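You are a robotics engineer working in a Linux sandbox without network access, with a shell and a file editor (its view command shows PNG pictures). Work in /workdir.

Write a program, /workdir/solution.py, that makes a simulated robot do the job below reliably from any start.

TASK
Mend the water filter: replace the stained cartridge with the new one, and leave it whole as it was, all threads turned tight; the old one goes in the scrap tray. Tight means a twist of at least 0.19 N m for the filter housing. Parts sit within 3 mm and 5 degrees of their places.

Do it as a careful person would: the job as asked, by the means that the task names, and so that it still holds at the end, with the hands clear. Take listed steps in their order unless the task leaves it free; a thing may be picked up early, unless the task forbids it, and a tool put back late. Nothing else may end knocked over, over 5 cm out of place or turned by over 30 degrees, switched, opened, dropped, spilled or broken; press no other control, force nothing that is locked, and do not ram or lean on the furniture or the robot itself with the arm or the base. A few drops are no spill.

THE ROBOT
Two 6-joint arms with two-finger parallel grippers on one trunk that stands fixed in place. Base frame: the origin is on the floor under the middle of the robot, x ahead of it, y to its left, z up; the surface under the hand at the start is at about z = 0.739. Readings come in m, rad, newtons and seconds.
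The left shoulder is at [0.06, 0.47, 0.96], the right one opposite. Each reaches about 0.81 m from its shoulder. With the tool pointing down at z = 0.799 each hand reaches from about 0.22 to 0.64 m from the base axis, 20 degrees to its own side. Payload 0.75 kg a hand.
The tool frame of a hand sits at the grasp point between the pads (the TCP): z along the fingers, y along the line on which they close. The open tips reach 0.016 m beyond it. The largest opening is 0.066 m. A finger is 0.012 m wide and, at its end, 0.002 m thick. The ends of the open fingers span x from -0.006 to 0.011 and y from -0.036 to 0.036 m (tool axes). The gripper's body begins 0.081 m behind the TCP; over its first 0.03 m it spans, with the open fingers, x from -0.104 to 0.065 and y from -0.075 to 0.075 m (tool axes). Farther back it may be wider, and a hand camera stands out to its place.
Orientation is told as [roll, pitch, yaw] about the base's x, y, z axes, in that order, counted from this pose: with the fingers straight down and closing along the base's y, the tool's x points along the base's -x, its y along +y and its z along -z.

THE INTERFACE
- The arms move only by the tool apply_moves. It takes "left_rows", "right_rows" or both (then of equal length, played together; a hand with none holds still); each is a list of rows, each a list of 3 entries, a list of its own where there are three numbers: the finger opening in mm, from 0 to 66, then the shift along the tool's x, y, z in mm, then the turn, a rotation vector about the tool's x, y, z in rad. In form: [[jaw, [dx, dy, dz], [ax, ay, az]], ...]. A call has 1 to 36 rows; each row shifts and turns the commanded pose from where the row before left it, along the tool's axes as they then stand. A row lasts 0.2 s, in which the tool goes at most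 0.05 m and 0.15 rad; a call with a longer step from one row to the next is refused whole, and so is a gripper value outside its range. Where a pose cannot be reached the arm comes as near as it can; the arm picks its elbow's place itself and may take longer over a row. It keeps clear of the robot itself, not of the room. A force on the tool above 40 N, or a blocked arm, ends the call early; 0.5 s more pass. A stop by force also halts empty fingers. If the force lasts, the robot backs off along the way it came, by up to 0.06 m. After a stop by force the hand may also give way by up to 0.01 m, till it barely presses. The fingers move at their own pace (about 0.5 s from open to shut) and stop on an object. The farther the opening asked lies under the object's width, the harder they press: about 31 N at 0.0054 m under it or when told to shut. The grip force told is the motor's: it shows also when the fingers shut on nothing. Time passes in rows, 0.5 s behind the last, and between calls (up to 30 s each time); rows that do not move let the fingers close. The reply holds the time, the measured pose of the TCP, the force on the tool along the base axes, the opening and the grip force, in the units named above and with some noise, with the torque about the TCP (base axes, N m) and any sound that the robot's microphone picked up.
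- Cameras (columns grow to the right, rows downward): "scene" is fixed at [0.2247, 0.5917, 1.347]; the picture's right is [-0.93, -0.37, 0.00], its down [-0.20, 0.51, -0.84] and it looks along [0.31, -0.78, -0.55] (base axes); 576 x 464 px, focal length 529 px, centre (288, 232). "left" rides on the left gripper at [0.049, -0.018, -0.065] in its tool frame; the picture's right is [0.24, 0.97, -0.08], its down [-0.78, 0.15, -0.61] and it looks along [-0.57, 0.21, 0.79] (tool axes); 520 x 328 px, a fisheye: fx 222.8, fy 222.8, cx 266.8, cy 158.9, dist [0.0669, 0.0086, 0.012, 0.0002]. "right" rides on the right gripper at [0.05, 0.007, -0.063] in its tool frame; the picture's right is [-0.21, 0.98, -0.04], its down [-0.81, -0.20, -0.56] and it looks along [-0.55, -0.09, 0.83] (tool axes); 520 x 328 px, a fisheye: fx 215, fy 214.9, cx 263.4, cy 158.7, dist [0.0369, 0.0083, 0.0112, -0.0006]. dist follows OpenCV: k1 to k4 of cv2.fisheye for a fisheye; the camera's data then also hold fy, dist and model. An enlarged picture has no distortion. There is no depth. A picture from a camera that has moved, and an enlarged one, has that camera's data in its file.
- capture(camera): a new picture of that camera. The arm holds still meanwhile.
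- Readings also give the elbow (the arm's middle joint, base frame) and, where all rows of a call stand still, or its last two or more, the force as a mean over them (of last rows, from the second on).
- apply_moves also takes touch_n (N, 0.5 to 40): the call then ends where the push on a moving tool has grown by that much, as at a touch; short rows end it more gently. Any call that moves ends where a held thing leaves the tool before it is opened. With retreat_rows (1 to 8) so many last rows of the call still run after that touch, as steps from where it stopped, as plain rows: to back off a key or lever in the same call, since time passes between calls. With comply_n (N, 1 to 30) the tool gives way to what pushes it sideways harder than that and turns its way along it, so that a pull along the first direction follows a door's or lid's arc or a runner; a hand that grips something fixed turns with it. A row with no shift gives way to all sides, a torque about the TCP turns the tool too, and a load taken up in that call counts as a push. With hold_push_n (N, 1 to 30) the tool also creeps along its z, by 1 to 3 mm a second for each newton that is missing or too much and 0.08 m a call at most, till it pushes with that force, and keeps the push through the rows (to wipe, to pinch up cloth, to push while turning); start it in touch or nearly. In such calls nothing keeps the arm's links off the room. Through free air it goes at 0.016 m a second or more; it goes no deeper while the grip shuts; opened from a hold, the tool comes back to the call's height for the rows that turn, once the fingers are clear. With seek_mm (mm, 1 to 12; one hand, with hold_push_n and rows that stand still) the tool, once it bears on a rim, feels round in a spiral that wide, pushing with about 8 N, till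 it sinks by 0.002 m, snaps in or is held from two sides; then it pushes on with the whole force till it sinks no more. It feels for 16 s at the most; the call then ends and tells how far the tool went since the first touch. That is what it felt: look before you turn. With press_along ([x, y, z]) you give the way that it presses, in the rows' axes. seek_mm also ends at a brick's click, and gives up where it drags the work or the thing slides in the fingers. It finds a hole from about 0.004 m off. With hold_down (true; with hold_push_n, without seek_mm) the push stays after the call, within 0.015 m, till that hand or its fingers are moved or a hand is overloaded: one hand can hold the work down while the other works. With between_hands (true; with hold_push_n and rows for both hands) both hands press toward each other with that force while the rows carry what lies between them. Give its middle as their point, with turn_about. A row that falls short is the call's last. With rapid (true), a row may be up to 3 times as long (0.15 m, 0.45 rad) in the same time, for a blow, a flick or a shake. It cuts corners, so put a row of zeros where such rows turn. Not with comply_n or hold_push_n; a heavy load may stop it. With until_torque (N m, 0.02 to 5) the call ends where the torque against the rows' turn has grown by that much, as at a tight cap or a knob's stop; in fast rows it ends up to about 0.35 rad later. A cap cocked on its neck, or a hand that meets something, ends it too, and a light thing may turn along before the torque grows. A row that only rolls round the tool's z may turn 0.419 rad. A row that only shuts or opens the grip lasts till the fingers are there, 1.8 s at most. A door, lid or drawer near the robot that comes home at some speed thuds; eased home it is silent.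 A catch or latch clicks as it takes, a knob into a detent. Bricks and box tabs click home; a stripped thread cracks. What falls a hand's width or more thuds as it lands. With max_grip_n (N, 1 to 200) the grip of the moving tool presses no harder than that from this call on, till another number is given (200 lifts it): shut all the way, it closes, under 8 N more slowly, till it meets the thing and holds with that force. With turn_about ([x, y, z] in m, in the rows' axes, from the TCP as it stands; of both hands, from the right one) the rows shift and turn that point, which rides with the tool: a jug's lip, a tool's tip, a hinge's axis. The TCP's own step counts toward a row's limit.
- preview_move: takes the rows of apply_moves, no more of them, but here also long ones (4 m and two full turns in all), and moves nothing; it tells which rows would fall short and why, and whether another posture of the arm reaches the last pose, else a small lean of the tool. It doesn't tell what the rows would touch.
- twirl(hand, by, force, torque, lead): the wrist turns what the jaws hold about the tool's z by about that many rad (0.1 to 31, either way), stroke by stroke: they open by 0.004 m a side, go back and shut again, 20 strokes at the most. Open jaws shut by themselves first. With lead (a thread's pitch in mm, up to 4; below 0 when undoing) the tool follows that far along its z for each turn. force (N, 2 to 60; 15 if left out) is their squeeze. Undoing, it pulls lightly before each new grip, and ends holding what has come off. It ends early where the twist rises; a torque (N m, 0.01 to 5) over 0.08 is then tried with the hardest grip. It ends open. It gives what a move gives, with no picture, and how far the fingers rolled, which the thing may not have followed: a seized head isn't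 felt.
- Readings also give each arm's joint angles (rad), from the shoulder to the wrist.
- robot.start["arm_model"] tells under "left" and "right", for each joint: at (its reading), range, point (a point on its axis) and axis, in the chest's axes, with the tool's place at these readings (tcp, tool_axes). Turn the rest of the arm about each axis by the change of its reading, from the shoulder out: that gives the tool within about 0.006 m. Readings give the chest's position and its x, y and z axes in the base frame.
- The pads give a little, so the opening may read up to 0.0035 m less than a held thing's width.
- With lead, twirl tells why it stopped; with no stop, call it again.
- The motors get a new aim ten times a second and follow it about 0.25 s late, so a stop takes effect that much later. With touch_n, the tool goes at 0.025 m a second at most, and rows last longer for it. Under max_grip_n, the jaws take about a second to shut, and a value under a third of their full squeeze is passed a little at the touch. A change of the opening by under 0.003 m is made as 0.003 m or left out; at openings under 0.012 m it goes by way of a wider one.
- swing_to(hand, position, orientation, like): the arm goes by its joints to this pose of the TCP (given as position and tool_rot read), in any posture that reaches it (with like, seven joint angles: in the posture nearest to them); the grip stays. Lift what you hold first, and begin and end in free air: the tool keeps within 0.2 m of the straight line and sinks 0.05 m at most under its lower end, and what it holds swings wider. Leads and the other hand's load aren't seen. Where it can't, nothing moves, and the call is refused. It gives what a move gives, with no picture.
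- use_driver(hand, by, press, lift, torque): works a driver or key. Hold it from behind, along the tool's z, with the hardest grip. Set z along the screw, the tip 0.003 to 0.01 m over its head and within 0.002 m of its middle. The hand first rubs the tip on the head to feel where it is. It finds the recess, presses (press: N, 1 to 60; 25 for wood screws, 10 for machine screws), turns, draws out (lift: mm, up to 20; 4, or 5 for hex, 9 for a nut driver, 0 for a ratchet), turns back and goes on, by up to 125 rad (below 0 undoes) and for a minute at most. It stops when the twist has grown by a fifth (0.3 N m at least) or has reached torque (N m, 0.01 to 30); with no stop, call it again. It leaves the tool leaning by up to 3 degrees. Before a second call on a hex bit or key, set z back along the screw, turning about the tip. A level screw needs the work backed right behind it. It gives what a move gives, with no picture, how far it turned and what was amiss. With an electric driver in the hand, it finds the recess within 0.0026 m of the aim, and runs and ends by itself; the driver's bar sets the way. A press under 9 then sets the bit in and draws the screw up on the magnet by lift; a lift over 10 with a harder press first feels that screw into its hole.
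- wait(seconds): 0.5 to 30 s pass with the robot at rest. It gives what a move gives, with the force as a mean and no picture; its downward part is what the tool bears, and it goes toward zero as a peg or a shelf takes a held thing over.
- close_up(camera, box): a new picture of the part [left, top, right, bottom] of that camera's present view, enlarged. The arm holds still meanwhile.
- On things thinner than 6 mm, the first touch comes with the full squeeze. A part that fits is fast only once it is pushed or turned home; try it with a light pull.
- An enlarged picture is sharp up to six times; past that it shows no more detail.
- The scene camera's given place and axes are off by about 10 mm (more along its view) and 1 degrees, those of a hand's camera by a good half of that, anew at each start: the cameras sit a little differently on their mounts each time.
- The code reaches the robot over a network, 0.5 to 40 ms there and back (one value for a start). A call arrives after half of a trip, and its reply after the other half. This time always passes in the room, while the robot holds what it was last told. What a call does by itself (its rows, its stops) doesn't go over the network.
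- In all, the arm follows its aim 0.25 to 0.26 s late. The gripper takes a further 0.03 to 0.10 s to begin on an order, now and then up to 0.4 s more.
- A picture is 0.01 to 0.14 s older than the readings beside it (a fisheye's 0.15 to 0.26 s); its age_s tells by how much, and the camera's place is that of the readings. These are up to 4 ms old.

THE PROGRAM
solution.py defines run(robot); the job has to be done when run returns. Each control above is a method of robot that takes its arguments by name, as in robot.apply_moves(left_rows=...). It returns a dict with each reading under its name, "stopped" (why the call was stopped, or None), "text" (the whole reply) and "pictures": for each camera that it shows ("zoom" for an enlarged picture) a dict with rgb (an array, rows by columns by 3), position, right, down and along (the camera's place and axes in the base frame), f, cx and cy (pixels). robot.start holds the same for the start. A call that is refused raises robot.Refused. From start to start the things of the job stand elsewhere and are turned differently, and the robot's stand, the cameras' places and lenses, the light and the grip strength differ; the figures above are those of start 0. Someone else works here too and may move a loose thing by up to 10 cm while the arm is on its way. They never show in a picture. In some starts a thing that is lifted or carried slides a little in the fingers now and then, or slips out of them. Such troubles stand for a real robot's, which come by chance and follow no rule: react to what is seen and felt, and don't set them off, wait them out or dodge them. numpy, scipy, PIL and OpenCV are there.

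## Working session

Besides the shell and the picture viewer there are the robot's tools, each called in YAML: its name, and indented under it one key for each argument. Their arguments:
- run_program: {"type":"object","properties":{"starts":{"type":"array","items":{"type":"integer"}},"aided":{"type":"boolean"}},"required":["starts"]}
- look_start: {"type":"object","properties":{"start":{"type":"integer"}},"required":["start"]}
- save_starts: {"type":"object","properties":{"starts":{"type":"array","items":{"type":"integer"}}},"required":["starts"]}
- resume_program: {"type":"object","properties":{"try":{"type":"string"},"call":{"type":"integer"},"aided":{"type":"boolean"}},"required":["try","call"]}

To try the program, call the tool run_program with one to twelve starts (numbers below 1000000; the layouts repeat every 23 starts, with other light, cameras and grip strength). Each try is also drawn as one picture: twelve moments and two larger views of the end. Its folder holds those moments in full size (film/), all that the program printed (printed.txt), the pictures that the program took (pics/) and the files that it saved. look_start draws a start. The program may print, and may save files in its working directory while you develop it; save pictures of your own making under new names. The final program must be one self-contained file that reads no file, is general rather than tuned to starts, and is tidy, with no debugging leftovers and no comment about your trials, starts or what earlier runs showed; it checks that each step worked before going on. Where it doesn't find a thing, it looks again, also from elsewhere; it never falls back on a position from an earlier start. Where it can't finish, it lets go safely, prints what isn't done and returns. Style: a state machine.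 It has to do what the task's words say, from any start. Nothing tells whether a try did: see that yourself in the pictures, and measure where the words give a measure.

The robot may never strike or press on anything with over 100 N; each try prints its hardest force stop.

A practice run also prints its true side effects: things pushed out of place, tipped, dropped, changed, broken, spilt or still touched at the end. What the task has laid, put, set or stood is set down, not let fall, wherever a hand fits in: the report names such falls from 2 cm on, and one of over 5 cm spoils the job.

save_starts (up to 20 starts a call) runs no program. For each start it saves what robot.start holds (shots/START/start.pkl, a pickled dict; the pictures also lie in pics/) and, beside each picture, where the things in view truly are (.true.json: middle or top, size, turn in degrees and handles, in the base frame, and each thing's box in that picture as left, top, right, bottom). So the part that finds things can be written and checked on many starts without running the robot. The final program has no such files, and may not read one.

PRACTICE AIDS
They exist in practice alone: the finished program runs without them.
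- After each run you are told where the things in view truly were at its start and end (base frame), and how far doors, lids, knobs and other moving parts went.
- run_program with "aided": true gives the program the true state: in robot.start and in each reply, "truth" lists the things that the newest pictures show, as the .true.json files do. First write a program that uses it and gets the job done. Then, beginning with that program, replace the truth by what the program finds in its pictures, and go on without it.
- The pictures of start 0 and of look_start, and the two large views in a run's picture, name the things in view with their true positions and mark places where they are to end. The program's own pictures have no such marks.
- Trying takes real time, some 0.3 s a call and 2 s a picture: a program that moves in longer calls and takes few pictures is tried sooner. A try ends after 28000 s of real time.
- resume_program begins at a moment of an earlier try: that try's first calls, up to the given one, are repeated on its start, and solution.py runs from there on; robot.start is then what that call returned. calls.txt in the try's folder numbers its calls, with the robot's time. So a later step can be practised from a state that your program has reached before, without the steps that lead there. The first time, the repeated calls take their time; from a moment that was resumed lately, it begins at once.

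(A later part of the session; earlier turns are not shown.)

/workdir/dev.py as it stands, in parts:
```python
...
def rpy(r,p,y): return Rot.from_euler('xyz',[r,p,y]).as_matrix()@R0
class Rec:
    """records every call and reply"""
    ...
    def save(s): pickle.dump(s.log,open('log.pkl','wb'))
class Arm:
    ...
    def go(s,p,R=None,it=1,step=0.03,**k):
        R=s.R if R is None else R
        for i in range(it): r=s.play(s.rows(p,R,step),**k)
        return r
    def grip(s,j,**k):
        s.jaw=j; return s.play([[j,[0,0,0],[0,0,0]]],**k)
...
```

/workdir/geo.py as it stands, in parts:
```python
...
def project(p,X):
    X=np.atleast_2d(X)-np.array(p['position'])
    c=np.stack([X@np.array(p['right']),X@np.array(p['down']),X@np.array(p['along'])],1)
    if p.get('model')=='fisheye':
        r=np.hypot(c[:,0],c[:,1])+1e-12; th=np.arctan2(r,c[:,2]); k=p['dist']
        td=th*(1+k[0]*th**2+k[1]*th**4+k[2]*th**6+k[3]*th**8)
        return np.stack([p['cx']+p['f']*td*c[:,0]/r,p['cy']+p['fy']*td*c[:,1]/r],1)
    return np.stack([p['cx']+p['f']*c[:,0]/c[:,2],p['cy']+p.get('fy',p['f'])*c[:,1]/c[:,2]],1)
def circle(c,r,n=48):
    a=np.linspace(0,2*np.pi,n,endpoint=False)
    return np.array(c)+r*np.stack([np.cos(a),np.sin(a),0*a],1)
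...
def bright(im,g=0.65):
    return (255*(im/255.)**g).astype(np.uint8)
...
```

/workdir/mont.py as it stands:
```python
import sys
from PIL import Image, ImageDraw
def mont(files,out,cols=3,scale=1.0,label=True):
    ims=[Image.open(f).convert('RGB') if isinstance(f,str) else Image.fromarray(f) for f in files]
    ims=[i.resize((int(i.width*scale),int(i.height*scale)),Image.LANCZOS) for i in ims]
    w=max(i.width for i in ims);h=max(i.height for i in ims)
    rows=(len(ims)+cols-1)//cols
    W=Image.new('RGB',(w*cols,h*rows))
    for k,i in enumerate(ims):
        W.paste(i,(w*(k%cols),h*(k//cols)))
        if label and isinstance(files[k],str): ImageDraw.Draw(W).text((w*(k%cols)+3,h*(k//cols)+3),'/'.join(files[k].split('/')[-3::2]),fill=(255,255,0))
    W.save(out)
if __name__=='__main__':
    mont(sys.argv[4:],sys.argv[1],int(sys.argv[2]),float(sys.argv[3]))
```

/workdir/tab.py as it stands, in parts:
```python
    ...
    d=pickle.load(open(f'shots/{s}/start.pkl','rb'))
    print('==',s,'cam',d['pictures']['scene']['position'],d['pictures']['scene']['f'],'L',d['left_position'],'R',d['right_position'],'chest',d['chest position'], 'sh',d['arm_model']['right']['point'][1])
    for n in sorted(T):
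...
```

View /tmp/a.png

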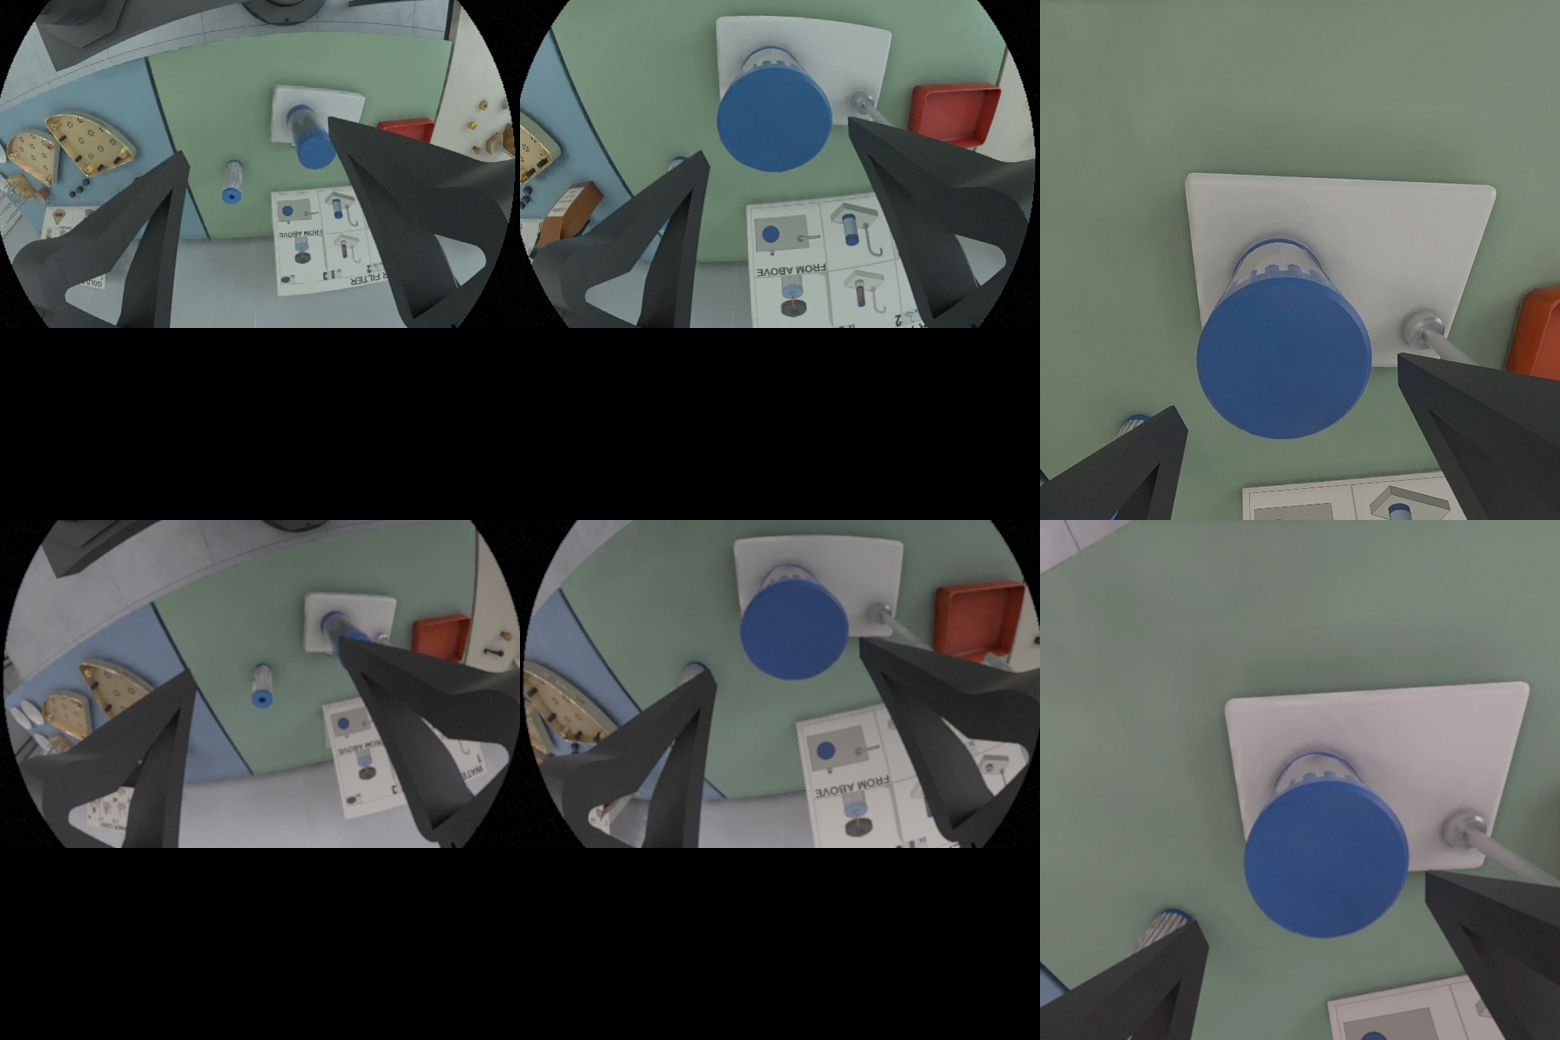

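```bash
cd /workdir; cat >> geo.py <<'E'
from scipy.spatial.transform import Rotation as Rot
def camR(p):
    M=np.array([p['right'],p['down'],p['along']]).T
    u,_,v=np.linalg.svd(M); return u@v
def rays(p,uv):
    uv=np.atleast_2d(uv); x=(uv[:,0]-p['cx'])/p['f']; y=(uv[:,1]-p['cy'])/p.get('fy',p['f'])
    if p.get('model')=='fisheye':
        td=np.hypot(x,y)+1e-12; th=td.copy(); k=p['dist']
        for _ in range(12): th=td/(1+k[0]*th**2+k[1]*th**4+k[2]*th**6+k[3]*th**8)
        return np.stack([np.sin(th)*x/td,np.sin(th)*y/td,np.cos(th)],1)
    d=np.stack([x,y,np.ones_like(x)],1); return d/np.linalg.norm(d,axis=1)[:,None]
def fk(m,q,chest=np.array([0,0,0.96])):
    R=np.eye(3);t=np.zeros(3);ax=[];pt=[]
    for i in range(7):
        a=np.array(m['axis'][i]);P=np.array(m['point'][i])
        ax.append(R@a);pt.append(R@P+t+chest)
        Ri=Rot.from_rotvec(a*(q[i]-m['at'][i])).as_matrix()
        t=t+R@(P-Ri@P);R=R@Ri
    return R@np.array(m['tcp'])+t+chest,R@np.array(m['tool_axes']).T,np.array(ax),np.array(pt)
E
cat > sfm.py <<'E'
from geo import *; from dev import rpy
import sys
from scipy.optimize import least_squares
from scipy.sparse import lil_matrix
np.set_printoptions(precision=2,suppress=True,linewidth=170)
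s=sys.argv[1]
L=pickle.load(open(f'runs/004_start{s}/log.pkl','rb')); m=L[0][2]['arm_model']['right']
P=[];last=dict(L[0][2])
for n,k,o in L[1:]:
    last.update(o)
    if 'right' in o['pictures']: P.append((o['pictures']['right'],dict(last)))
P=P[3:]
for p,l in P[:4]:
    t,R,_,_=fk(m,l['right_joint angles']); Rr=rpy(*l['right_tool_rot'])
    print('fk',1000*(t-l['right_position']),np.degrees(Rot.from_matrix(R@Rr.T).as_rotvec()),'cam in tool',1000*Rr.T@(p['position']-l['right_position']),np.degrees(Rot.from_matrix(Rr.T@camR(p)).as_rotvec()))
G=np.array([cv2.cvtColor(p['rgb'],cv2.COLOR_RGB2GRAY) for p,_ in P])
mask=cv2.erode((np.percentile(G,70,axis=0)>55).astype(np.uint8),np.ones((9,9)))
sift=cv2.SIFT_create(contrastThreshold=0.015,enable_precise_upscale=True)
F=[]
for g,(p,_) in zip(G,P):
    k,d=sift.detectAndCompute(g,mask); uv=np.array([x.pt for x in k])+0.5; F.append((rays(p,uv),d))
par={}
def find(a):
    while par.setdefault(a,a)!=a: a=par[a]
    return a
bf=cv2.BFMatcher()
for i in range(len(P)):
    for j in range(i):
        M=[a for a,b in bf.knnMatch(F[i][1],F[j][1],k=2) if a.distance<0.7*b.distance]
        if len(M)<15: continue
        a=F[i][0][[x.queryIdx for x in M]];b=F[j][0][[x.trainIdx for x in M]]
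        E,inl=cv2.findEssentialMat(a[:,:2]/a[:,2:],b[:,:2]/b[:,2:],np.eye(3),cv2.RANSAC,0.999,0.004)
        if inl is None or inl.sum()<12: continue
        for x,o in zip(M,inl.ravel()):
            if o: par[find((i,x.queryIdx))]=find((j,x.trainIdx))
tr={}
for a in list(par): tr.setdefault(find(a),[]).append(a)
tr=[t for t in tr.values() if len(t)>=4 and len({a for a,_ in t})==len(t)]
C0=np.array([p['position'] for p,_ in P]);R0=np.array([camR(p) for p,_ in P])
X=[];obs=[]
for t in tr:
    A=np.zeros((3,3));b=np.zeros(3)
    for i,k in t:
        d=R0[i]@F[i][0][k];Q=np.eye(3)-np.outer(d,d);A+=Q;b+=Q@C0[i]
    x=np.linalg.solve(A,b)
    if not(0.6<x[2]<1.1 and np.linalg.norm(x-C0[t[0][0]])>0.1): continue
    for i,k in t: obs.append((i,len(X),*F[i][0][k]))
    X.append(x)
X=np.array(X);obs=np.array(obs);ci=obs[:,0].astype(int);pi=obs[:,1].astype(int);d=obs[:,2:]
print(len(X),len(obs),np.bincount(ci))
import scipy.sparse as sp, scipy.sparse.linalg as sl
n=len(P);C=C0.copy();R=R0.copy()
def skew(v): return np.cross(np.eye(3)[None],v[:,None,:])
for it in range(40):
    v=X[pi]-C[ci];r=np.linalg.norm(v,axis=1);u=v/r[:,None];w=np.einsum('nij,nj->ni',R[ci],d);e=(u-w)*215
    W=1/np.sqrt(1+(e**2).sum(1)/(max(0.4,10*0.7**it))**2)/0.3
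    Q=(np.eye(3)-u[:,:,None]*u[:,None])/r[:,None,None]*215
    Jb=np.concatenate([-Q,skew(w)*215,Q],2)*W[:,None,None]
    cols=np.concatenate([6*ci[:,None]+np.arange(6),6*n+3*pi[:,None]+np.arange(3)],1)
    J=sp.csr_matrix((Jb.ravel(),(np.repeat(np.arange(3*len(ci)),9),np.repeat(cols[:,None],3,1).ravel())),shape=(3*len(ci),6*n+3*len(X)))
    pw=np.r_[np.tile([1/.01]*3+[1/.2]*3,n),np.ones(3*len(X))*1]
    pr=np.r_[np.c_[C-C0,Rot.from_matrix(R@R0.transpose(0,2,1)).as_rotvec()].ravel(),np.zeros(3*len(X))]
    dx=-sl.spsolve((J.T@J+sp.diags(pw**2)).tocsc(),J.T@(e*W[:,None]).ravel()+pw**2*pr)
    c=dx[:6*n].reshape(n,6);C+=c[:,:3];R=Rot.from_rotvec(c[:,3:]).as_matrix()@R;X+=dx[6*n:].reshape(-1,3)
print('med err px',np.median(np.linalg.norm(e,axis=1)))
pickle.dump((C,R,C0,R0,[l for _,l in P],m,np.bincount(ci,minlength=n),X),open(f'/tmp/sfm{s}.pkl','wb'))
E
for s in 4 0 7; do python3 sfm.py $s; done
cat > kin.py <<'E'
from geo import *; from dev import rpy
from scipy.optimize import least_squares
np.set_printoptions(precision=2,suppress=True,linewidth=170)
J=[0,1,3,4,5,6]
for s in (4,0,7):
    C,R,C0,R0,Ls,m,cnt,X=pickle.load(open(f'/tmp/sfm{s}.pkl','rb'))
    Q=np.array([l['right_joint angles'] for l in Ls]); K=[fk(m,q) for q in Q]
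    sg=np.sign(np.diff(Q,axis=0,prepend=Q[:1]))
    ok=cnt>40
    def res(x,mode):
        out=[]
        for i,(t,Rt,ax,pt) in enumerate(K):
            dq=np.zeros(7);dq[J]=x[12:18]*(mode>0)
            if mode>1:
                for j,c,com in ((1,x[18],(pt[3]+2*pt[5])/3),(3,x[19],pt[5]),(4,x[20],t),(5,x[21],t)): dq[j]+=c*np.cross(com-pt[j],[0,0,-1])@ax[j]
            if mode>2: dq[J]+=x[22:28]*sg[i,J]
            t2,R2,_,_=fk(m,Q[i]+dq)
            c=t2+R2@(Rt.T@(C0[i]-t)+x[6:9]);Rc=R2@Rot.from_rotvec(x[9:12]).as_matrix()@Rt.T@R0[i]
            G=Rot.from_rotvec(x[3:6]).as_matrix()
            out.append(np.r_[1000*((1+x[28])*G@(C[i]-C.mean(0))+C.mean(0)+x[:3]-c),np.degrees(Rot.from_matrix(G@R[i]@Rc.T).as_rotvec())*6])
        return np.array(out)[ok]
    for mode in range(4):
        r=least_squares(lambda x:np.r_[res(x,mode).ravel(),x[6:9]/.005,x[9:12]/(.01 if mode else .05),x[12:18]/.04,x[18:22]/.2,x[22:28]/.02],np.zeros(29),loss='soft_l1')
        e=res(r.x,mode);x=r.x
        print(s,mode,'rms mm',e[:,:3].std(0),'deg',e[:,3:].std(0)/6,'mount',1000*x[6:9],np.degrees(x[9:12]),'off',np.degrees(x[12:18]),'sag',np.degrees(x[18:22]),'bl',np.degrees(x[22:28]))
E
python3 kin.py
```

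```text
fk [ 0.03  0.07 -0.24] [-0.03  0.01 -0.04] cam in tool [ 45.83  13.01 -62.34] [-27.01 -34.36 100.42]
fk [ 0.15 -0.13  0.71] [ 0.01 -0.09 -0.03] cam in tool [ 46.04  12.97 -62.11] [-26.94 -34.36 100.38]
fk [-0.03 -0.08  0.06] [-0.08 -0.02  0.02] cam in tool [ 45.81  13.33 -62.47] [-26.98 -34.39 100.35]
fk [0.03 0.62 0.13] [0.   0.02 0.05] cam in tool [ 45.58  12.9  -62.02] [-26.92 -34.32 100.4 ]
431 3012 [ 89 105  97 122 124  88  86 131 112 103  25 116 105  54  91  73  48 113  86 120 115  46 115  75 123 104  74 128  91  66  56  63  68]
med err px 0.17403469764944257
fk [ 0.06  0.14 -0.05] [ 0.05 -0.09  0.08] cam in tool [ 49.59   6.98 -63.68] [-26.5  -28.75  99.34]
fk [-0.05  0.37  0.63] [ 0.09 -0.02  0.01] cam in tool [ 49.73   7.19 -63.86] [-26.37 -28.75  99.39]
fk [ 0.31 -0.24 -0.13] [ 0.01 -0.05  0.03] cam in tool [ 49.65   6.86 -63.61] [-26.43 -28.76  99.41]
fk [-0.21  0.45  0.31] [0.03 0.01 0.05] cam in tool [ 49.69   7.24 -63.59] [-26.38 -28.73  99.3 ]
389 2941 [ 79  96  82  98 133 123 113 108 135 112  71  13 124 146  36  45  71  28 121  65 114 102  16  33 132  90 152 108  62 119  83  50  81]
med err px 0.17334733764737692
fk [-0.45 -0.06 -0.11] [-0.06  0.14  0.01] cam in tool [ 44.1   16.88 -63.92] [-23.69 -32.35  99.36]
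fk [0.28 0.14 0.68] [ 0.11 -0.2  -0.06] cam in tool [ 44.11  16.97 -63.5 ] [-23.84 -32.43  99.34]
fk [-0.3   0.21 -0.26] [-0.    0.06  0.05] cam in tool [ 44.16  16.79 -64.08] [-23.71 -32.44  99.33]
fk [ 0.2  -0.59 -0.49] [-0.03  0.04 -0.08] cam in tool [ 43.9   16.71 -63.56] [-23.83 -32.42  99.34]
290 2004 [ 60  69  55  71 103  88  91 105 107  85  36  26  72 115  41  41  48  38  83  25  63  47  33  36  76  53  75  62  12  38  74  31  45]
med err px 0.16890396860683782
4 0 rms mm [3.9  4.17 3.24] deg [0.61 0.74 1.15] mount [ 6.28 -5.29 -3.15] [ 0.34  0.44 -2.81] off [0. 0. 0. 0. 0. 0.] sag [0. 0. 0. 0.] bl [0. 0. 0. 0. 0. 0.]
4 1 rms mm [3.35 4.17 3.  ] deg [0.51 0.49 1.01] mount [ 4.62 -3.54 -4.75] [ 0.58  0.42 -0.08] off [ 0.24 -1.29 -0.49  3.1   0.41 -3.49] sag [0. 0. 0. 0.] bl [0. 0. 0. 0. 0. 0.]
4 2 rms mm [3.23 4.16 2.88] deg [0.39 0.43 1.01] mount [ 5.13 -3.56 -0.36] [ 0.79  0.43 -0.08] off [ 0.72 -0.92 -0.1   2.82  0.77 -3.49] sag [ 0.99 -2.51  5.38 17.8 ] bl [0. 0. 0. 0. 0. 0.]
4 3 rms mm [2.91 3.08 2.76] deg [0.39 0.34 0.81] mount [ 6.01 -3.45  2.15] [ 0.75  0.45 -0.06] off [-4.48  0.56 -3.14  2.77  0.1  -3.17] sag [ 0.01  7.59  2.16 14.29] bl [-0.6  -0.29 -0.32 -0.29 -0.17 -0.76]
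0 0 rms mm [3.14 4.41 2.45] deg [0.55 0.51 0.91] mount [-2.17  2.91 -4.18] [ 0.42 -0.09  4.75] off [0. 0. 0. 0. 0. 0.] sag [0. 0. 0. 0.] bl [0. 0. 0. 0. 0. 0.]
0 1 rms mm [2.01 3.86 2.72] deg [0.52 0.52 0.84] mount [-1.39 -0.26 -8.8 ] [ 0.25 -0.44  0.12] off [-2.04 -1.94 -1.15  0.28  3.26  4.84] sag [0. 0. 0. 0.] bl [0. 0. 0. 0. 0. 0.]
0 2 rms mm [1.86 3.71 2.52] deg [0.36 0.43 0.87] mount [-0.65 -0.51 -2.75] [ 0.17 -0.34  0.13] off [-0.64 -1.99 -0.51 -0.09  3.49  4.9 ] sag [ 2.02 -1.77  8.71 18.4 ] bl [0. 0. 0. 0. 0. 0.]
0 3 rms mm [2.18 2.49 2.07] deg [0.34 0.31 0.68] mount [-0.94 -2.08  1.44] [ 0.16 -0.35  0.14] off [-0.63  0.02 -3.46 -0.13  2.89  4.74] sag [ 0.53  6.67  5.71 13.59] bl [-0.64 -0.2  -0.25 -0.29 -0.25 -0.84]
7 0 rms mm [4.22 4.65 3.35] deg [0.79 0.7  1.18] mount [ 0.07  6.02 -3.62] [ 0.2  -0.35  2.75] off [0. 0. 0. 0. 0. 0.] sag [0. 0. 0. 0.] bl [0. 0. 0. 0. 0. 0.]
7 1 rms mm [3.9  4.65 3.54] deg [0.81 0.64 1.1 ] mount [-0.19  4.05 -3.35] [ 0.36 -0.5   0.07] off [ 0.02 -2.04 -0.62  1.47  0.95  2.28] sag [0. 0. 0. 0.] bl [0. 0. 0. 0. 0. 0.]
7 2 rms mm [3.62 4.61 3.34] deg [0.52 0.46 1.15] mount [0.54 3.57 2.94] [ 0.29 -0.61  0.07] off [-0.17 -1.22 -0.19  1.09  1.52  2.17] sag [ 0.94 -3.13 12.17 29.86] bl [0. 0. 0. 0. 0. 0.]
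7 3 rms mm [2.68 3.49 3.11] deg [0.42 0.38 0.95] mount [2.97 2.6  3.26] [ 0.31 -0.39  0.09] off [-0.93  0.7  -2.42  1.44  0.18  2.18] sag [-0.31  4.78  4.03 31.99] bl [-0.74 -0.35 -0.37 -0.43 -0.05 -0.92]
```

```bash
cd /workdir; cat > kin2.py <<'E'
from geo import *; from dev import rpy
from scipy.optimize import least_squares
np.set_printoptions(precision=2,suppress=True,linewidth=190,floatmode='fixed',sign=' ')
J=[0,1,3,4,5,6]
import sys
for s in sys.argv[1:]:
    C,R,C0,R0,Ls,m,cnt,X=pickle.load(open(f'/tmp/sfm{s}.pkl','rb'))
    Q=np.array([l['right_joint angles'] for l in Ls]); K=[fk(m,q) for q in Q]
    dQ=np.diff(Q,axis=0,prepend=Q[:1]); ok=cnt>40
    def dqs(x):
        out=[]
        for i,(t,Rt,ax,pt) in enumerate(K):
            G=Rot.from_rotvec(x[3:6]).as_matrix()
            Ct=(1+x[12])*G@(C[i]-C.mean(0))+C.mean(0)+x[:3];Rc=G@R[i]
            dq=np.zeros(7)
            for _ in range(2):
                t2,R2,ax,pt=fk(m,Q[i]+dq)
                c=t2+R2@(Rt.T@(C0[i]-t)+x[6:9]);Rm=R2@Rot.from_rotvec(x[9:12]).as_matrix()@Rt.T@R0[i]
                Jc=np.r_[np.cross(ax[J],c-pt[J]).T,ax[J].T]
                dq[J]+=np.linalg.solve(Jc,np.r_[Ct-c,Rot.from_matrix(Rc@Rm.T).as_rotvec()])
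            out.append(np.degrees(dq[J]))
        return np.array(out)
    def f(x):
        d=dqs(x)[ok]
        return np.r_[((d-d.mean(0))/[.5,.1,.1,.3,.3,.8]).ravel(),d.mean(0)/[.5,2,2,3,3,3],x[6:9]/.005,x[9:12]/.01]
    x=least_squares(f,np.zeros(13),loss='soft_l1').x;d=dqs(x)
    print(s,'mount',1000*x[6:9],np.degrees(x[9:12]),'mean',d[ok].mean(0))
    for i in np.where(ok)[0]: print(i,d[i]-d[ok].mean(0),np.round(np.degrees(dQ[i,J])).astype(int),Q[i,J])
E
python3 kin2.py 4
```

```text
4 mount [ 3.15 -0.24 -9.61] [ 0.79  0.50 -0.09] mean [-0.00 -0.87 -3.19  2.16  3.12 -3.32]
0 [ 0.50  0.75 -1.62  0.14  0.75  0.43] [ 0  0  0  0  0  0] [ 0.86 -0.03  1.35  0.00  1.83  0.85]
1 [ 0.39 -1.17  0.27  0.48  0.53  0.81] [-12  22  -7 -10  -5 -32] [ 0.65  0.36  1.23 -0.17  1.75  0.30]
2 [-1.02  0.13 -0.12  0.43  0.84 -2.06] [ 18  -9  19   0 -26  36] [ 0.96  0.21  1.57 -0.17  1.30  0.93]
3 [ 0.40  0.21  0.23 -0.28 -0.40  1.76] [-14 -23  15   5   8 -78] [ 0.72 -0.20  1.83 -0.09  1.43 -0.43]
4 [-0.11 -0.60  0.48 -0.21  0.76 -0.40] [ -1  30 -32   4  -5   0] [ 0.70  0.32  1.28 -0.03  1.35 -0.43]
5 [ 0.53  0.49 -0.66 -0.12 -0.46  0.61] [-17 -17  21   7  14 -11] [ 0.41  0.03  1.64  0.08  1.59 -0.63]
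6 [-2.12 -1.44  1.19  1.03 -0.18 -2.67] [ 34  -2   7 -17  -6  42] [ 1.01 -0.01  1.77 -0.21  1.48  0.10]
7 [-0.18 -0.04  0.04 -0.18  0.13 -0.15] [-26   3 -14  12   6 -16] [ 0.55  0.04  1.52 -0.01  1.59 -0.18]
8 [-0.47 -0.25  0.11 -0.58  0.43  0.72] [ 20   2   2   8 -13  13] [ 0.90  0.08  1.55  0.13  1.36  0.04]
9 [ 1.78  0.01 -0.02  0.29 -0.84  0.69] [-30 -14  13   6  17  10] [ 0.38 -0.16  1.79  0.23  1.66  0.21]
11 [ 0.44 -0.07  0.13  0.07  0.24  0.94] [ 29   4  -7  -5 -18   6] [ 0.82 -0.11  1.74  0.09  1.24  0.57]
12 [-0.29  0.47 -0.78  0.06  0.41 -1.02] [ -8  22 -23 -19  16 -54] [ 0.68  0.27  1.34 -0.24  1.52 -0.37]
13 [ 0.05  0.54 -0.59 -0.05 -0.26 -2.11] [-13  -8   6   4   5  53] [ 0.46  0.12  1.45 -0.18  1.61  0.55]
14 [-1.64 -0.27 -0.91  1.03  1.02 -1.65] [  9  -3  14  -6 -12   2] [ 0.61  0.07  1.71 -0.28  1.40  0.58]
15 [-0.05 -0.70  1.12 -1.81 -0.18  0.82] [13 -2  2 23 -3  6] [ 0.84  0.04  1.74  0.12  1.35  0.70]
16 [ 0.93 -0.38  1.01  0.55 -1.30 -0.11] [ -9  23 -46  -8  27  17] [ 0.68  0.45  0.94 -0.01  1.83  0.99]
17 [ 0.00  0.30 -0.70  0.39  0.88  0.74] [ -8 -15  40 -11 -37 -65] [ 0.53  0.18  1.63 -0.20  1.19 -0.14]
18 [ 0.22 -0.07  0.82 -0.77 -1.22 -1.31] [-5 -4  0 10 17 23] [ 0.44  0.11  1.64 -0.02  1.47  0.27]
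19 [-0.14 -0.20  0.88 -0.11 -0.82 -0.20] [ 24  17 -34  -2  14  34] [ 0.86  0.41  1.04 -0.06  1.73  0.86]
20 [ 0.62  0.61 -0.87  0.06  0.71  0.65] [ -8 -36  59  -4 -28 -27] [ 0.73 -0.22  2.07 -0.13  1.24  0.39]
21 [ 0.57 -0.98  1.95 -0.94 -0.72 -1.27] [  4  25 -31  10   1  47] [ 0.81  0.22  1.53  0.06  1.26  1.21]
22 [-0.02  0.18 -0.10 -0.26  0.00  1.30] [-21   0   1  10  -1 -88] [ 0.45  0.22  1.55  0.23  1.25 -0.32]
23 [-1.06  0.07  0.38  0.05 -0.90  1.15] [ 11 -13  19  -3   4 -14] [ 0.64 -0.01  1.87  0.18  1.32 -0.57]
24 [-0.31 -0.96  2.12  0.68 -0.61 -0.46] [  9  13 -26 -15   6  16] [ 0.80  0.21  1.43 -0.08  1.42 -0.29]
25 [ 0.56  0.95 -1.18 -0.53 -0.04 -1.00] [ 11  14 -26   5  23  72] [ 0.99  0.46  0.97  0.01  1.82  0.97]
26 [ 1.63  0.55 -1.39 -0.35  2.17  0.96] [-21 -23  50  -1 -50 -14] [ 0.62  0.06  1.83 -0.01  0.96  0.72]
27 [-0.05 -0.00  0.38  0.74 -1.31  1.47] [-11  18 -44   4  51 -44] [ 0.43  0.36  1.06  0.06  1.85 -0.05]
28 [-1.45  0.08 -0.51  0.35  0.31 -1.35] [ 14 -26  43  -5 -16  15] [ 0.67 -0.09  1.81 -0.03  1.58  0.22]
29 [ 0.12  0.07 -0.19  0.19 -0.05 -0.32] [  1  39 -59   4  20  40] [ 0.69  0.60  0.79  0.04  1.93  0.92]
30 [-0.36  1.00 -1.70 -0.13  1.52  2.14] [ 17 -19  33   4 -27 -23] [ 0.99  0.27  1.37  0.12  1.46  0.52]
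31 [ 0.43  0.21  0.44 -0.12 -1.15  0.60] [-14  14 -12  -7   0  12] [ 0.74  0.52  1.16  0.00  1.46  0.73]
32 [ 0.12  0.48 -0.22 -0.10 -0.27  0.29] [  0   0   0   0   0 -40] [ 0.74  0.52  1.16 -0.01  1.47  0.04]
```

```bash
cd /workdir; cat > solution.py <<'E'
import sys; sys.path.insert(0,'/workdir')
from dev import *
def run(robot):
    rb=Rec(robot); A=Arm(rb,'right'); L=Arm(rb,'left')
    T={t['name']:t for t in robot.start['truth']}
    h=T['filter housing']; top=np.array([*h['centre'][:2],h['foot_top_z'][1]])
    L.go([0.28,0.15,1.0],rpy(0,0,0));A.go([0.28,-0.3,1.0],rpy(0,0,0))
    L.go([0.28,0.15,0.82],rpy(0,0,0));A.go([0.28,-0.3,0.82],rpy(0,0,0))
    for H in (A,L):
        for j in (66,44,22,0):
            H.grip(j); rb.wait(seconds=0.5); rb.close_up(camera=H.side,box=[130,30,390,290])
        H.grip(66)
    L.go([0.28,0.3,1.03]);A.go([0.28,-0.3,1.02])
    for d,y,pt in (([-.1,0,.05],0,0),([-.06,-.08,.05],.9,0),([0,-.1,.05],1.5,0),([0.05,-.09,.05],2.2,0),([-.05,-.05,.07],.5,0),([-.14,0,0],0,-.4),([-.1,.05,0.02],-.5,-.2),([0,0,.04],0,0)):
        A.go(top+d,rpy(0,pt,y),it=2); rb.close_up(camera='right',box=[130,0,410,230])
    rb.save()
E
```

```text
(no output)
```

run_program:
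  starts: [4,0,2,11]
  aided: true

```text
start 4: the program ran to its end; ended at 50 s after 56 calls; force stops 0; side effects: none; picture: runs/005_start4/film.png
truly, at the start (base frame, m): new cartridge middle [0.551, -0.317, 0.797], turned -87.0 degrees; filter housing middle [0.43, -0.136, 0.847], turned -104.0 degrees; stained cartridge middle [0.43, -0.136, 0.833], turned -104.0 degrees; scrap top [0.546, 0.155, 0.742], turned -92.0 degrees; water filter middle [0.455, -0.074, 0.843], turned -104.0 degrees; scrap tray middle [0.546, 0.155, 0.756], turned -92.0 degrees
truly, at the end (base frame, m): new cartridge middle [0.551, -0.317, 0.797], turned -87.0 degrees; filter housing middle [0.43, -0.136, 0.847], turned -104.0 degrees; stained cartridge middle [0.43, -0.136, 0.833], turned -104.0 degrees; scrap top [0.546, 0.155, 0.742], turned -92.0 degrees; water filter middle [0.455, -0.074, 0.843], turned -104.0 degrees; scrap tray middle [0.546, 0.155, 0.756], turned -92.0 degrees; leaflet middle [0.779, -0.044, 0.866], turned -97.0 degrees; thrust collar middle [0.475, 0.477, 0.743], turned -125.0 degrees; top nut middle [0.539, 0.444, 0.747], turned -51.0 degrees

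start 0: the program ran to its end; ended at 49 s after 56 calls; force stops 0; side effects: none; picture: runs/005_start0/film.png
truly, at the start (base frame, m): new cartridge middle [0.537, -0.31, 0.793], turned -6.0 degrees; filter housing middle [0.458, -0.142, 0.838], turned -104.0 degrees; stained cartridge middle [0.458, -0.142, 0.826], turned -104.0 degrees; scrap top [0.566, 0.132, 0.743], turned -92.0 degrees; water filter middle [0.481, -0.087, 0.835], turned -104.0 degrees; scrap tray middle [0.566, 0.132, 0.757], turned -92.0 degrees
truly, at the end (base frame, m): new cartridge middle [0.537, -0.31, 0.793], turned -6.0 degrees; filter housing middle [0.458, -0.142, 0.838], turned -104.0 degrees; stained cartridge middle [0.458, -0.142, 0.826], turned -104.0 degrees; scrap top [0.566, 0.132, 0.743], turned -92.0 degrees; water filter middle [0.481, -0.087, 0.835], turned -104.0 degrees; top nut middle [0.442, 0.422, 0.749], turned -125.0 degrees; scrap tray middle [0.566, 0.132, 0.757], turned -92.0 degrees; leaflet middle [0.777, 0.004, 0.865], turned -92.0 degrees; ring burr middle [0.433, 0.535, 0.75], turned -41.0 degrees

start 2: the program ran to its end; ended at 50 s after 56 calls; force stops 0; side effects: none; picture: runs/005_start2/film.png
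truly, at the start (base frame, m): new cartridge middle [0.56, -0.259, 0.79], turned -85.0 degrees; filter housing middle [0.45, -0.116, 0.835], turned -67.0 degrees; stained cartridge middle [0.45, -0.116, 0.823], turned -67.0 degrees; scrap top [0.432, 0.159, 0.741], turned -95.0 degrees; water filter middle [0.434, -0.058, 0.832], turned -67.0 degrees; scrap tray middle [0.432, 0.159, 0.755], turned -95.0 degrees; sample bag middle [0.561, -0.531, 0.816]
truly, at the end (base frame, m): new cartridge middle [0.56, -0.259, 0.79], turned -85.0 degrees; filter housing middle [0.45, -0.116, 0.835], turned -67.0 degrees; stained cartridge middle [0.45, -0.116, 0.823], turned -67.0 degrees; scrap top [0.432, 0.159, 0.741], turned -95.0 degrees; water filter middle [0.434, -0.058, 0.832], turned -67.0 degrees; top nut middle [0.378, 0.392, 0.746], turned -107.0 degrees; leaflet middle [0.747, -0.154, 0.872], turned -87.0 degrees; scrap tray middle [0.432, 0.159, 0.755], turned -95.0 degrees; crank grip middle [0.428, 0.457, 0.756], turned -120.0 degrees; thrust collar middle [0.354, 0.514, 0.742], turned -145.0 degrees; ring burr middle [0.306, 0.599, 0.748], turned 1.0 degrees; crank middle [0.552, 0.449, 0.752], turned -89.0 degrees; burr shaft middle [0.472, 0.602, 0.814], turned -72.0 degrees

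start 11: the program ran to its end; ended at 51 s after 56 calls; force stops 0; side effects: none; picture: runs/005_start11/film.png
truly, at the start (base frame, m): new cartridge middle [0.482, -0.308, 0.79], turned 85.0 degrees; filter housing middle [0.434, -0.108, 0.836], turned -100.0 degrees; stained cartridge middle [0.434, -0.108, 0.824], turned -100.0 degrees; scrap top [0.529, 0.176, 0.74], turned -83.0 degrees; water filter middle [0.452, -0.049, 0.833], turned -100.0 degrees; scrap tray middle [0.529, 0.176, 0.753], turned -83.0 degrees; top nut middle [0.468, 0.424, 0.746], turned -122.0 degrees
truly, at the end (base frame, m): new cartridge middle [0.482, -0.308, 0.79], turned 85.0 degrees; filter housing middle [0.434, -0.108, 0.836], turned -100.0 degrees; stained cartridge middle [0.434, -0.108, 0.824], turned -100.0 degrees; scrap top [0.529, 0.176, 0.74], turned -83.0 degrees; water filter middle [0.452, -0.049, 0.833], turned -100.0 degrees; leaflet middle [0.752, -0.119, 0.872], turned -89.0 degrees; top nut middle [0.468, 0.424, 0.746], turned -122.0 degrees; scrap tray middle [0.529, 0.176, 0.753], turned -83.0 degrees; thrust collar middle [0.462, 0.515, 0.742], turned -46.0 degrees; crank grip middle [0.516, 0.526, 0.753], turned -58.0 degrees
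```

```bash
cd /workdir; python3 -c "
from geo import *; from mont import mont
ims=[]
for s in (4,):
    L=pickle.load(open(f'runs/005_start{s}/log.pkl','rb'))
    P=[p for n,k,o in L[1:] for p in o['pictures'].values()]
    print([(p['f'],p['cx'],p['cy']) for p in P[::4]])
    ims+=[bright(P[i]['rgb']) for i in (0,2,3,8,10,13)]
mont(ims,'/tmp/a.png',3,1)
"
```

```text
[(332.9, 242.4, 270.1), (358.2, 277.2, 273.2), (281.5, 218.4, 364.4), (281.5, 218.4, 364.4)]
```

View /tmp/a.png

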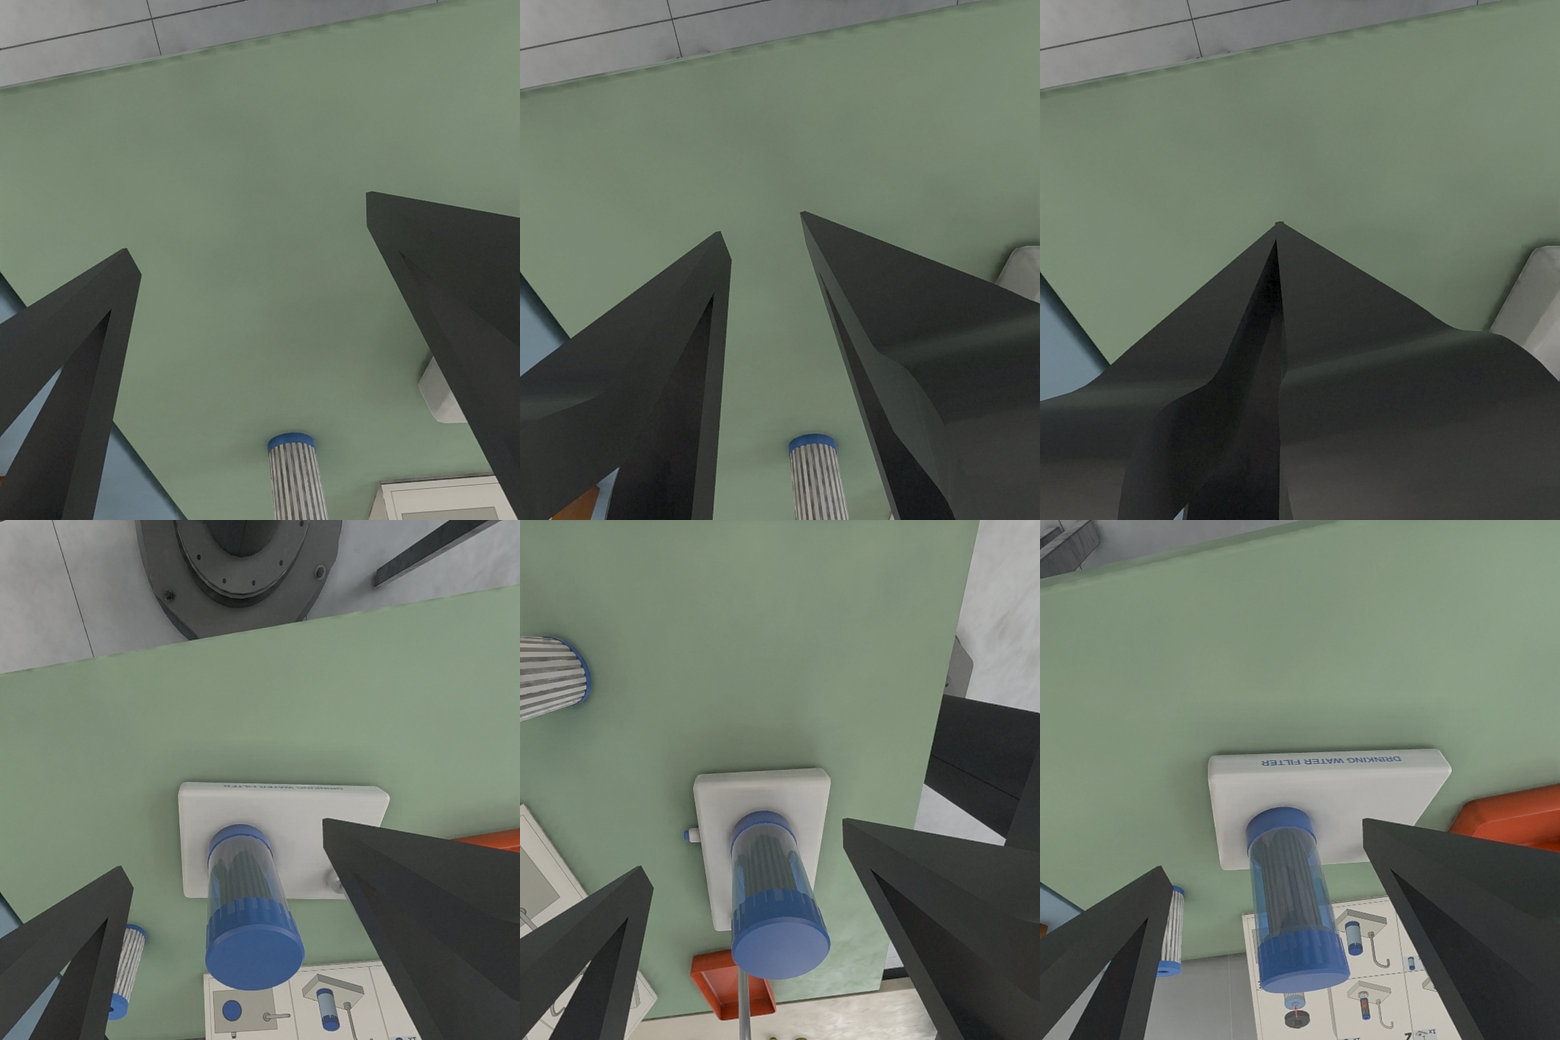

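```bash
cd /workdir; cat > ef.py <<'E'
import numpy as np, cv2, pickle
from scipy.ndimage import map_coordinates
from scipy.spatial.transform import Rotation as Rot
from dev import rpy
from geo import camR,bright
def rot(v): return cv2.Rodrigues(np.asarray(v,float))[0]
def rv(R): return Rot.from_matrix(R).as_rotvec()
MIX={'blue':(-.6,-.4,1.),'dark':(-.3,-.4,-.3),'white':(.5,-1,.5),'red':(1,-1,0)}
class View:
    def __init__(s,p):
        s.rgb=p['rgb'];s.f=p['f'];s.c=np.array([p['cx'],p['cy']])-.5;s.R=camR(p);s.C=np.array(p['position']);s.m={}
    def feat(s,k):
        if k not in s.m: s.m[k]=cv2.GaussianBlur(s.rgb.astype(np.float32)@np.array(MIX[k],np.float32),(0,0),0.8)
        return s.m[k]
    def px(s,X): return s.c+s.f*X[:,:2]/X[:,2:]
def outline(uv,gap=4):
    h=cv2.convexHull(uv.astype(np.float32),returnPoints=False).ravel(); g=np.roll(h,-1)
    d=uv[g]-uv[h];l=np.linalg.norm(d,axis=1);cum=np.r_[0,np.cumsum(l)]
    t=np.arange(gap/2,cum[-1],gap);k=np.searchsorted(cum,t)-1;w=(t-cum[k])/l[k]
    n=np.c_[d[k,1],-d[k,0]]/l[k,None]
    return h[k],g[k],w[:,None],n
def search(F,u,n,rng,thr):
    t=np.arange(-rng-2,rng+2.01,.5); tan=np.c_[-n[:,1],n[:,0]]
    q=u[:,None,None]+t[None,:,None,None]*n[:,None,None]+np.array([-1.5,0,1.5])[None,None,:,None]*tan[:,None,None]
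    pr=map_coordinates(F,[q[...,1],q[...,0]],order=1,mode='nearest').mean(2)
    g=pr[:,:-6]-pr[:,6:];tt=t[3:-3]
    k=np.clip(g.argmax(1),1,len(tt)-2);i=np.arange(len(u));a,b,c=g[i,k-1],g[i,k],g[i,k+1]
    off=tt[k]+.25*(a-c)/np.minimum(a-2*b+c,-1e-6)
    ok=(b>thr)&(b>=a)&(b>=c)&(u.min(1)>4)&(u[:,0]<F.shape[1]-5)&(u[:,1]<F.shape[0]-5)
    return off,ok,b
def inside(uv,u,margin=0):
    h=cv2.convexHull(uv.astype(np.float32))[:,0].astype(float);d=np.roll(h,-1,0)-h;n=np.c_[d[:,1],-d[:,0]];n/=np.linalg.norm(n,axis=1)[:,None]+1e-12
    return ((u@n.T-(h*n).sum(1))<margin).all(1)
def load(run):
    L=pickle.load(open(f'/workdir/runs/{run}/log.pkl','rb'));last=dict(L[0][2]);out=[]
    for n,k,o in L[1:]:
        last.update(o)
        for p in o['pictures'].values(): out.append((k.get('camera'),p,dict(last)))
    return L[0][2],out
E
cat > fitfinger.py <<'E'
from ef import *
from scipy.optimize import least_squares
from mont import mont
np.set_printoptions(precision=2,suppress=True,linewidth=170)
def finger(sh,o,sg):
    xa,xb,t,xa2,xb2,t2,y0,xb3=sh
    V=np.array([[xa,0,16],[xb,0,16],[xb,t,16],[xa,t,16],[xa2,0,-15],[xb3,0,-15],[xb2,t2,-15],[xa2,t2,-15]],float)
    V[:,1]=(V[:,1]+o/2+y0)*sg; return V
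D=[];M0=[]
for s in (4,0,2,11):
    st,P=load(f'005_start{s}')
    for h in (0,1):
        cs=[];rs=[]
        for c,p,l in P[4*h:4*h+4]:
            v=View(p);R=rpy(*l[c+'_tool_rot']);cs.append(1000*R.T@(v.C-l[c+'_position']));rs.append(R.T@v.R);D.append((len(M0),v,1000*l[c+'_opening']))
        M0.append((np.mean(cs,0),Rot.from_matrix(rs).mean().as_matrix()))
print([d[2] for d in D[:8]])
x=np.r_[-5,5,2,-7,11,14,0,11,np.zeros(6*len(M0))];x0=x.copy()
def cam(x,m): y=x[8+6*m:14+6*m]; return M0[m][0]+y[:3],rot(y[3:])@M0[m][1]
for rng in (30,25,15,10,6,3,2,2):
    O=[];ims=[]
    for m,v,o in D:
        if o<5: continue
        C,R=cam(x,m);im=bright(v.rgb)
        for sg in (1,-1):
            V=finger(x[:8],o,sg);uv=v.px((V-C)@R);i,j,w,n=outline(uv)
            u=uv[i]*(1-w)+uv[j]*w;off,ok,_=search(v.feat('dark'),u,n,rng,10);ok&=(i<4)|(j<4)
            e=u+off[:,None]*n;O.append((m,v,o,sg,i[ok],j[ok],w[ok],n[ok],e[ok]))
            for a in u[ok]: cv2.circle(im,tuple(np.round(a).astype(int)),1,(255,255,0),-1)
        ims.append(im)
    def f(x):
        r=[]
        for m,v,o,sg,i,j,w,n,e in O:
            C,R=cam(x,m);uv=v.px((finger(x[:8],o,sg)-C)@R);r.append(((uv[i]*(1-w)+uv[j]*w-e)*n).sum(1)/(rng/6))
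        return np.r_[np.concatenate(r),(x[8:].reshape(-1,6)/[4,4,4,.007,.007,.007]).ravel(),(x[:8]-x0[:8])/5]
    r=least_squares(f,x,loss='cauchy',x_scale='jac',max_nfev=15);x=r.x
    print(rng,x[:8],np.median(abs(r.fun))*rng/6,len(r.fun))
print(x[8:].reshape(-1,6)*[1,1,1,57.3,57.3,57.3])
for m in range(len(M0)): print(cam(x,m)[0])
mont(ims[:6],'/tmp/a.png',3,0.7)
E
python3 fitfinger.py
```

```text
[65.9, 44.0, 21.8, 0.0, 65.9, 44.0, 21.8, 0.0]
30 [-4.76  6.41  1.63 -8.93 14.3  12.24  1.33  5.75] 0.5473317805176752 2703
25 [-4.3   6.32  1.05 -8.36 14.03 11.4   1.02  3.6 ] 0.43261115177907233 2922
15 [-4.3   6.35  0.92 -8.39 14.01 11.3   0.99  2.13] 0.4079003746947201 2857
10 [-4.29  6.37  0.88 -8.43 13.93 11.5   0.96  0.09] 0.368907434267515 2849
6 [-4.3   6.4   0.8  -8.48 13.73 12.02  0.89 -4.28] 0.3199839249273055 2867
3 [ -4.28   6.15   1.12  -8.23  13.33  13.29   0.53 -14.54] 0.2210186769248539 2848
2 [ -3.15   6.95   1.61 -25.46  13.38  15.01   0.03  -4.72] 0.0975921233950523 2155
2 [ -1.91   6.98   1.66 -25.44  13.35  15.18  -0.   -20.82] 0.08774882603202137 2088
[[  3.65  -0.94  -0.26   0.21   0.63   0.03]
 [ -8.94   0.3    8.36   0.74  -0.45  -0.08]
 [ -2.18  -1.46   0.23  -0.16  -0.11   0.09]
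 [ -3.71  -2.87  -1.23  -0.7    0.19  -0.11]
 [ -2.04  -1.66  -0.1   -0.83  -0.1   -0.05]
 [  4.15  -0.29 -13.02   0.35  -0.51   0.22]
 [  5.23  -0.34   3.24  -0.4    0.17   0.44]
 [ -0.81   1.14  -4.71  -0.08  -0.36  -0.32]]
[ 49.36  12.   -62.4 ]
[ 45.39 -10.17 -51.81]
[ 47.48   5.81 -63.68]
[ 45.69 -20.75 -64.11]
[ 46.44   4.81 -64.31]
[ 51.9   -5.59 -75.17]
[ 56.44  11.04 -64.51]
[ 49.66  -7.05 -68.35]
```

```bash
cd /workdir; python3 - <<'E'
import re
s=open('fitfinger.py').read()
s=s.replace("xa,xb,t,xa2,xb2,t2,y0,xb3=sh","xa,xb,t,xa2,xb2,t2,y0,ya=sh")
s=s.replace("V=np.array([[xa,0,16],[xb,0,16],[xb,t,16],[xa,t,16],[xa2,0,-15],[xb3,0,-15],[xb2,t2,-15],[xa2,t2,-15]],float)","V=np.array([[xa,0,16],[xb,0,16],[xb,t,16],[xa,t,16],[xa2,ya,-15],[xb2,ya,-15],[xb2,t2,-15],[xa2,t2,-15]],float)")
s=s.replace("x=np.r_[-5,5,2,-7,11,14,0,11,","x=np.r_[-4,6.5,1.6,-8,13,15,0,1,")
s=s.replace("mont(ims[:6],'/tmp/a.png',3,0.7)","mont([i[120:440] for i in ims[:6]],'/tmp/a.png',3,1)")
open('fitfinger.py','w').write(s)
E
python3 fitfinger.py
```

```text
[65.9, 44.0, 21.8, 0.0, 65.9, 44.0, 21.8, 0.0]
30 [ -1.5    8.43   2.93 -11.05  14.66  16.53  -0.02   2.6 ] 0.4668276236503248 3058
25 [ -2.29   7.58   2.07 -13.35  13.92  15.5   -0.01   3.07] 0.15281682611739353 3446
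15 [ -2.27   7.71   1.72 -13.23  13.89  15.5   -0.     3.03] 0.1263073017912645 3394
10 [ -2.26   7.75   1.67 -13.19  13.88  15.52  -0.     3.01] 0.1152625532786052 3388
6 [ -2.22   7.79   1.67 -13.17  13.89  15.54  -0.01   3.01] 0.10827640296211428 3381
3 [ -2.12   7.86   1.7  -13.14  13.92  15.55  -0.01   3.01] 0.10092463488206134 3379
2 [ -2.03   7.93   1.73 -13.11  13.95  15.54  -0.02   3.02] 0.10004022781435347 3377
2 [ -2.01   7.96   1.72 -13.1   13.96  15.54  -0.02   3.02] 0.10047427043292297 3378
[[  4.1   -0.6   -0.5    0.36   0.99   0.13]
 [ -8.34   0.09   8.19   0.63  -0.16  -0.13]
 [ -1.78  -1.12   0.02  -0.01   0.27   0.19]
 [ -3.35  -3.15  -1.45  -0.85   0.61  -0.17]
 [ -1.59  -1.35  -0.43  -0.7    0.28   0.04]
 [  4.49  -0.65 -13.36   0.21  -0.1    0.12]
 [  5.69  -0.07   3.1   -0.29   0.49   0.51]
 [ -0.44   0.76  -5.01  -0.24   0.05  -0.42]]
[ 49.81  12.35 -62.64]
[ 45.99 -10.38 -51.98]
[ 47.88   6.15 -63.89]
[ 46.06 -21.03 -64.33]
[ 46.9    5.13 -64.64]
[ 52.24  -5.95 -75.51]
[ 56.91  11.31 -64.65]
[ 50.03  -7.43 -68.65]
```

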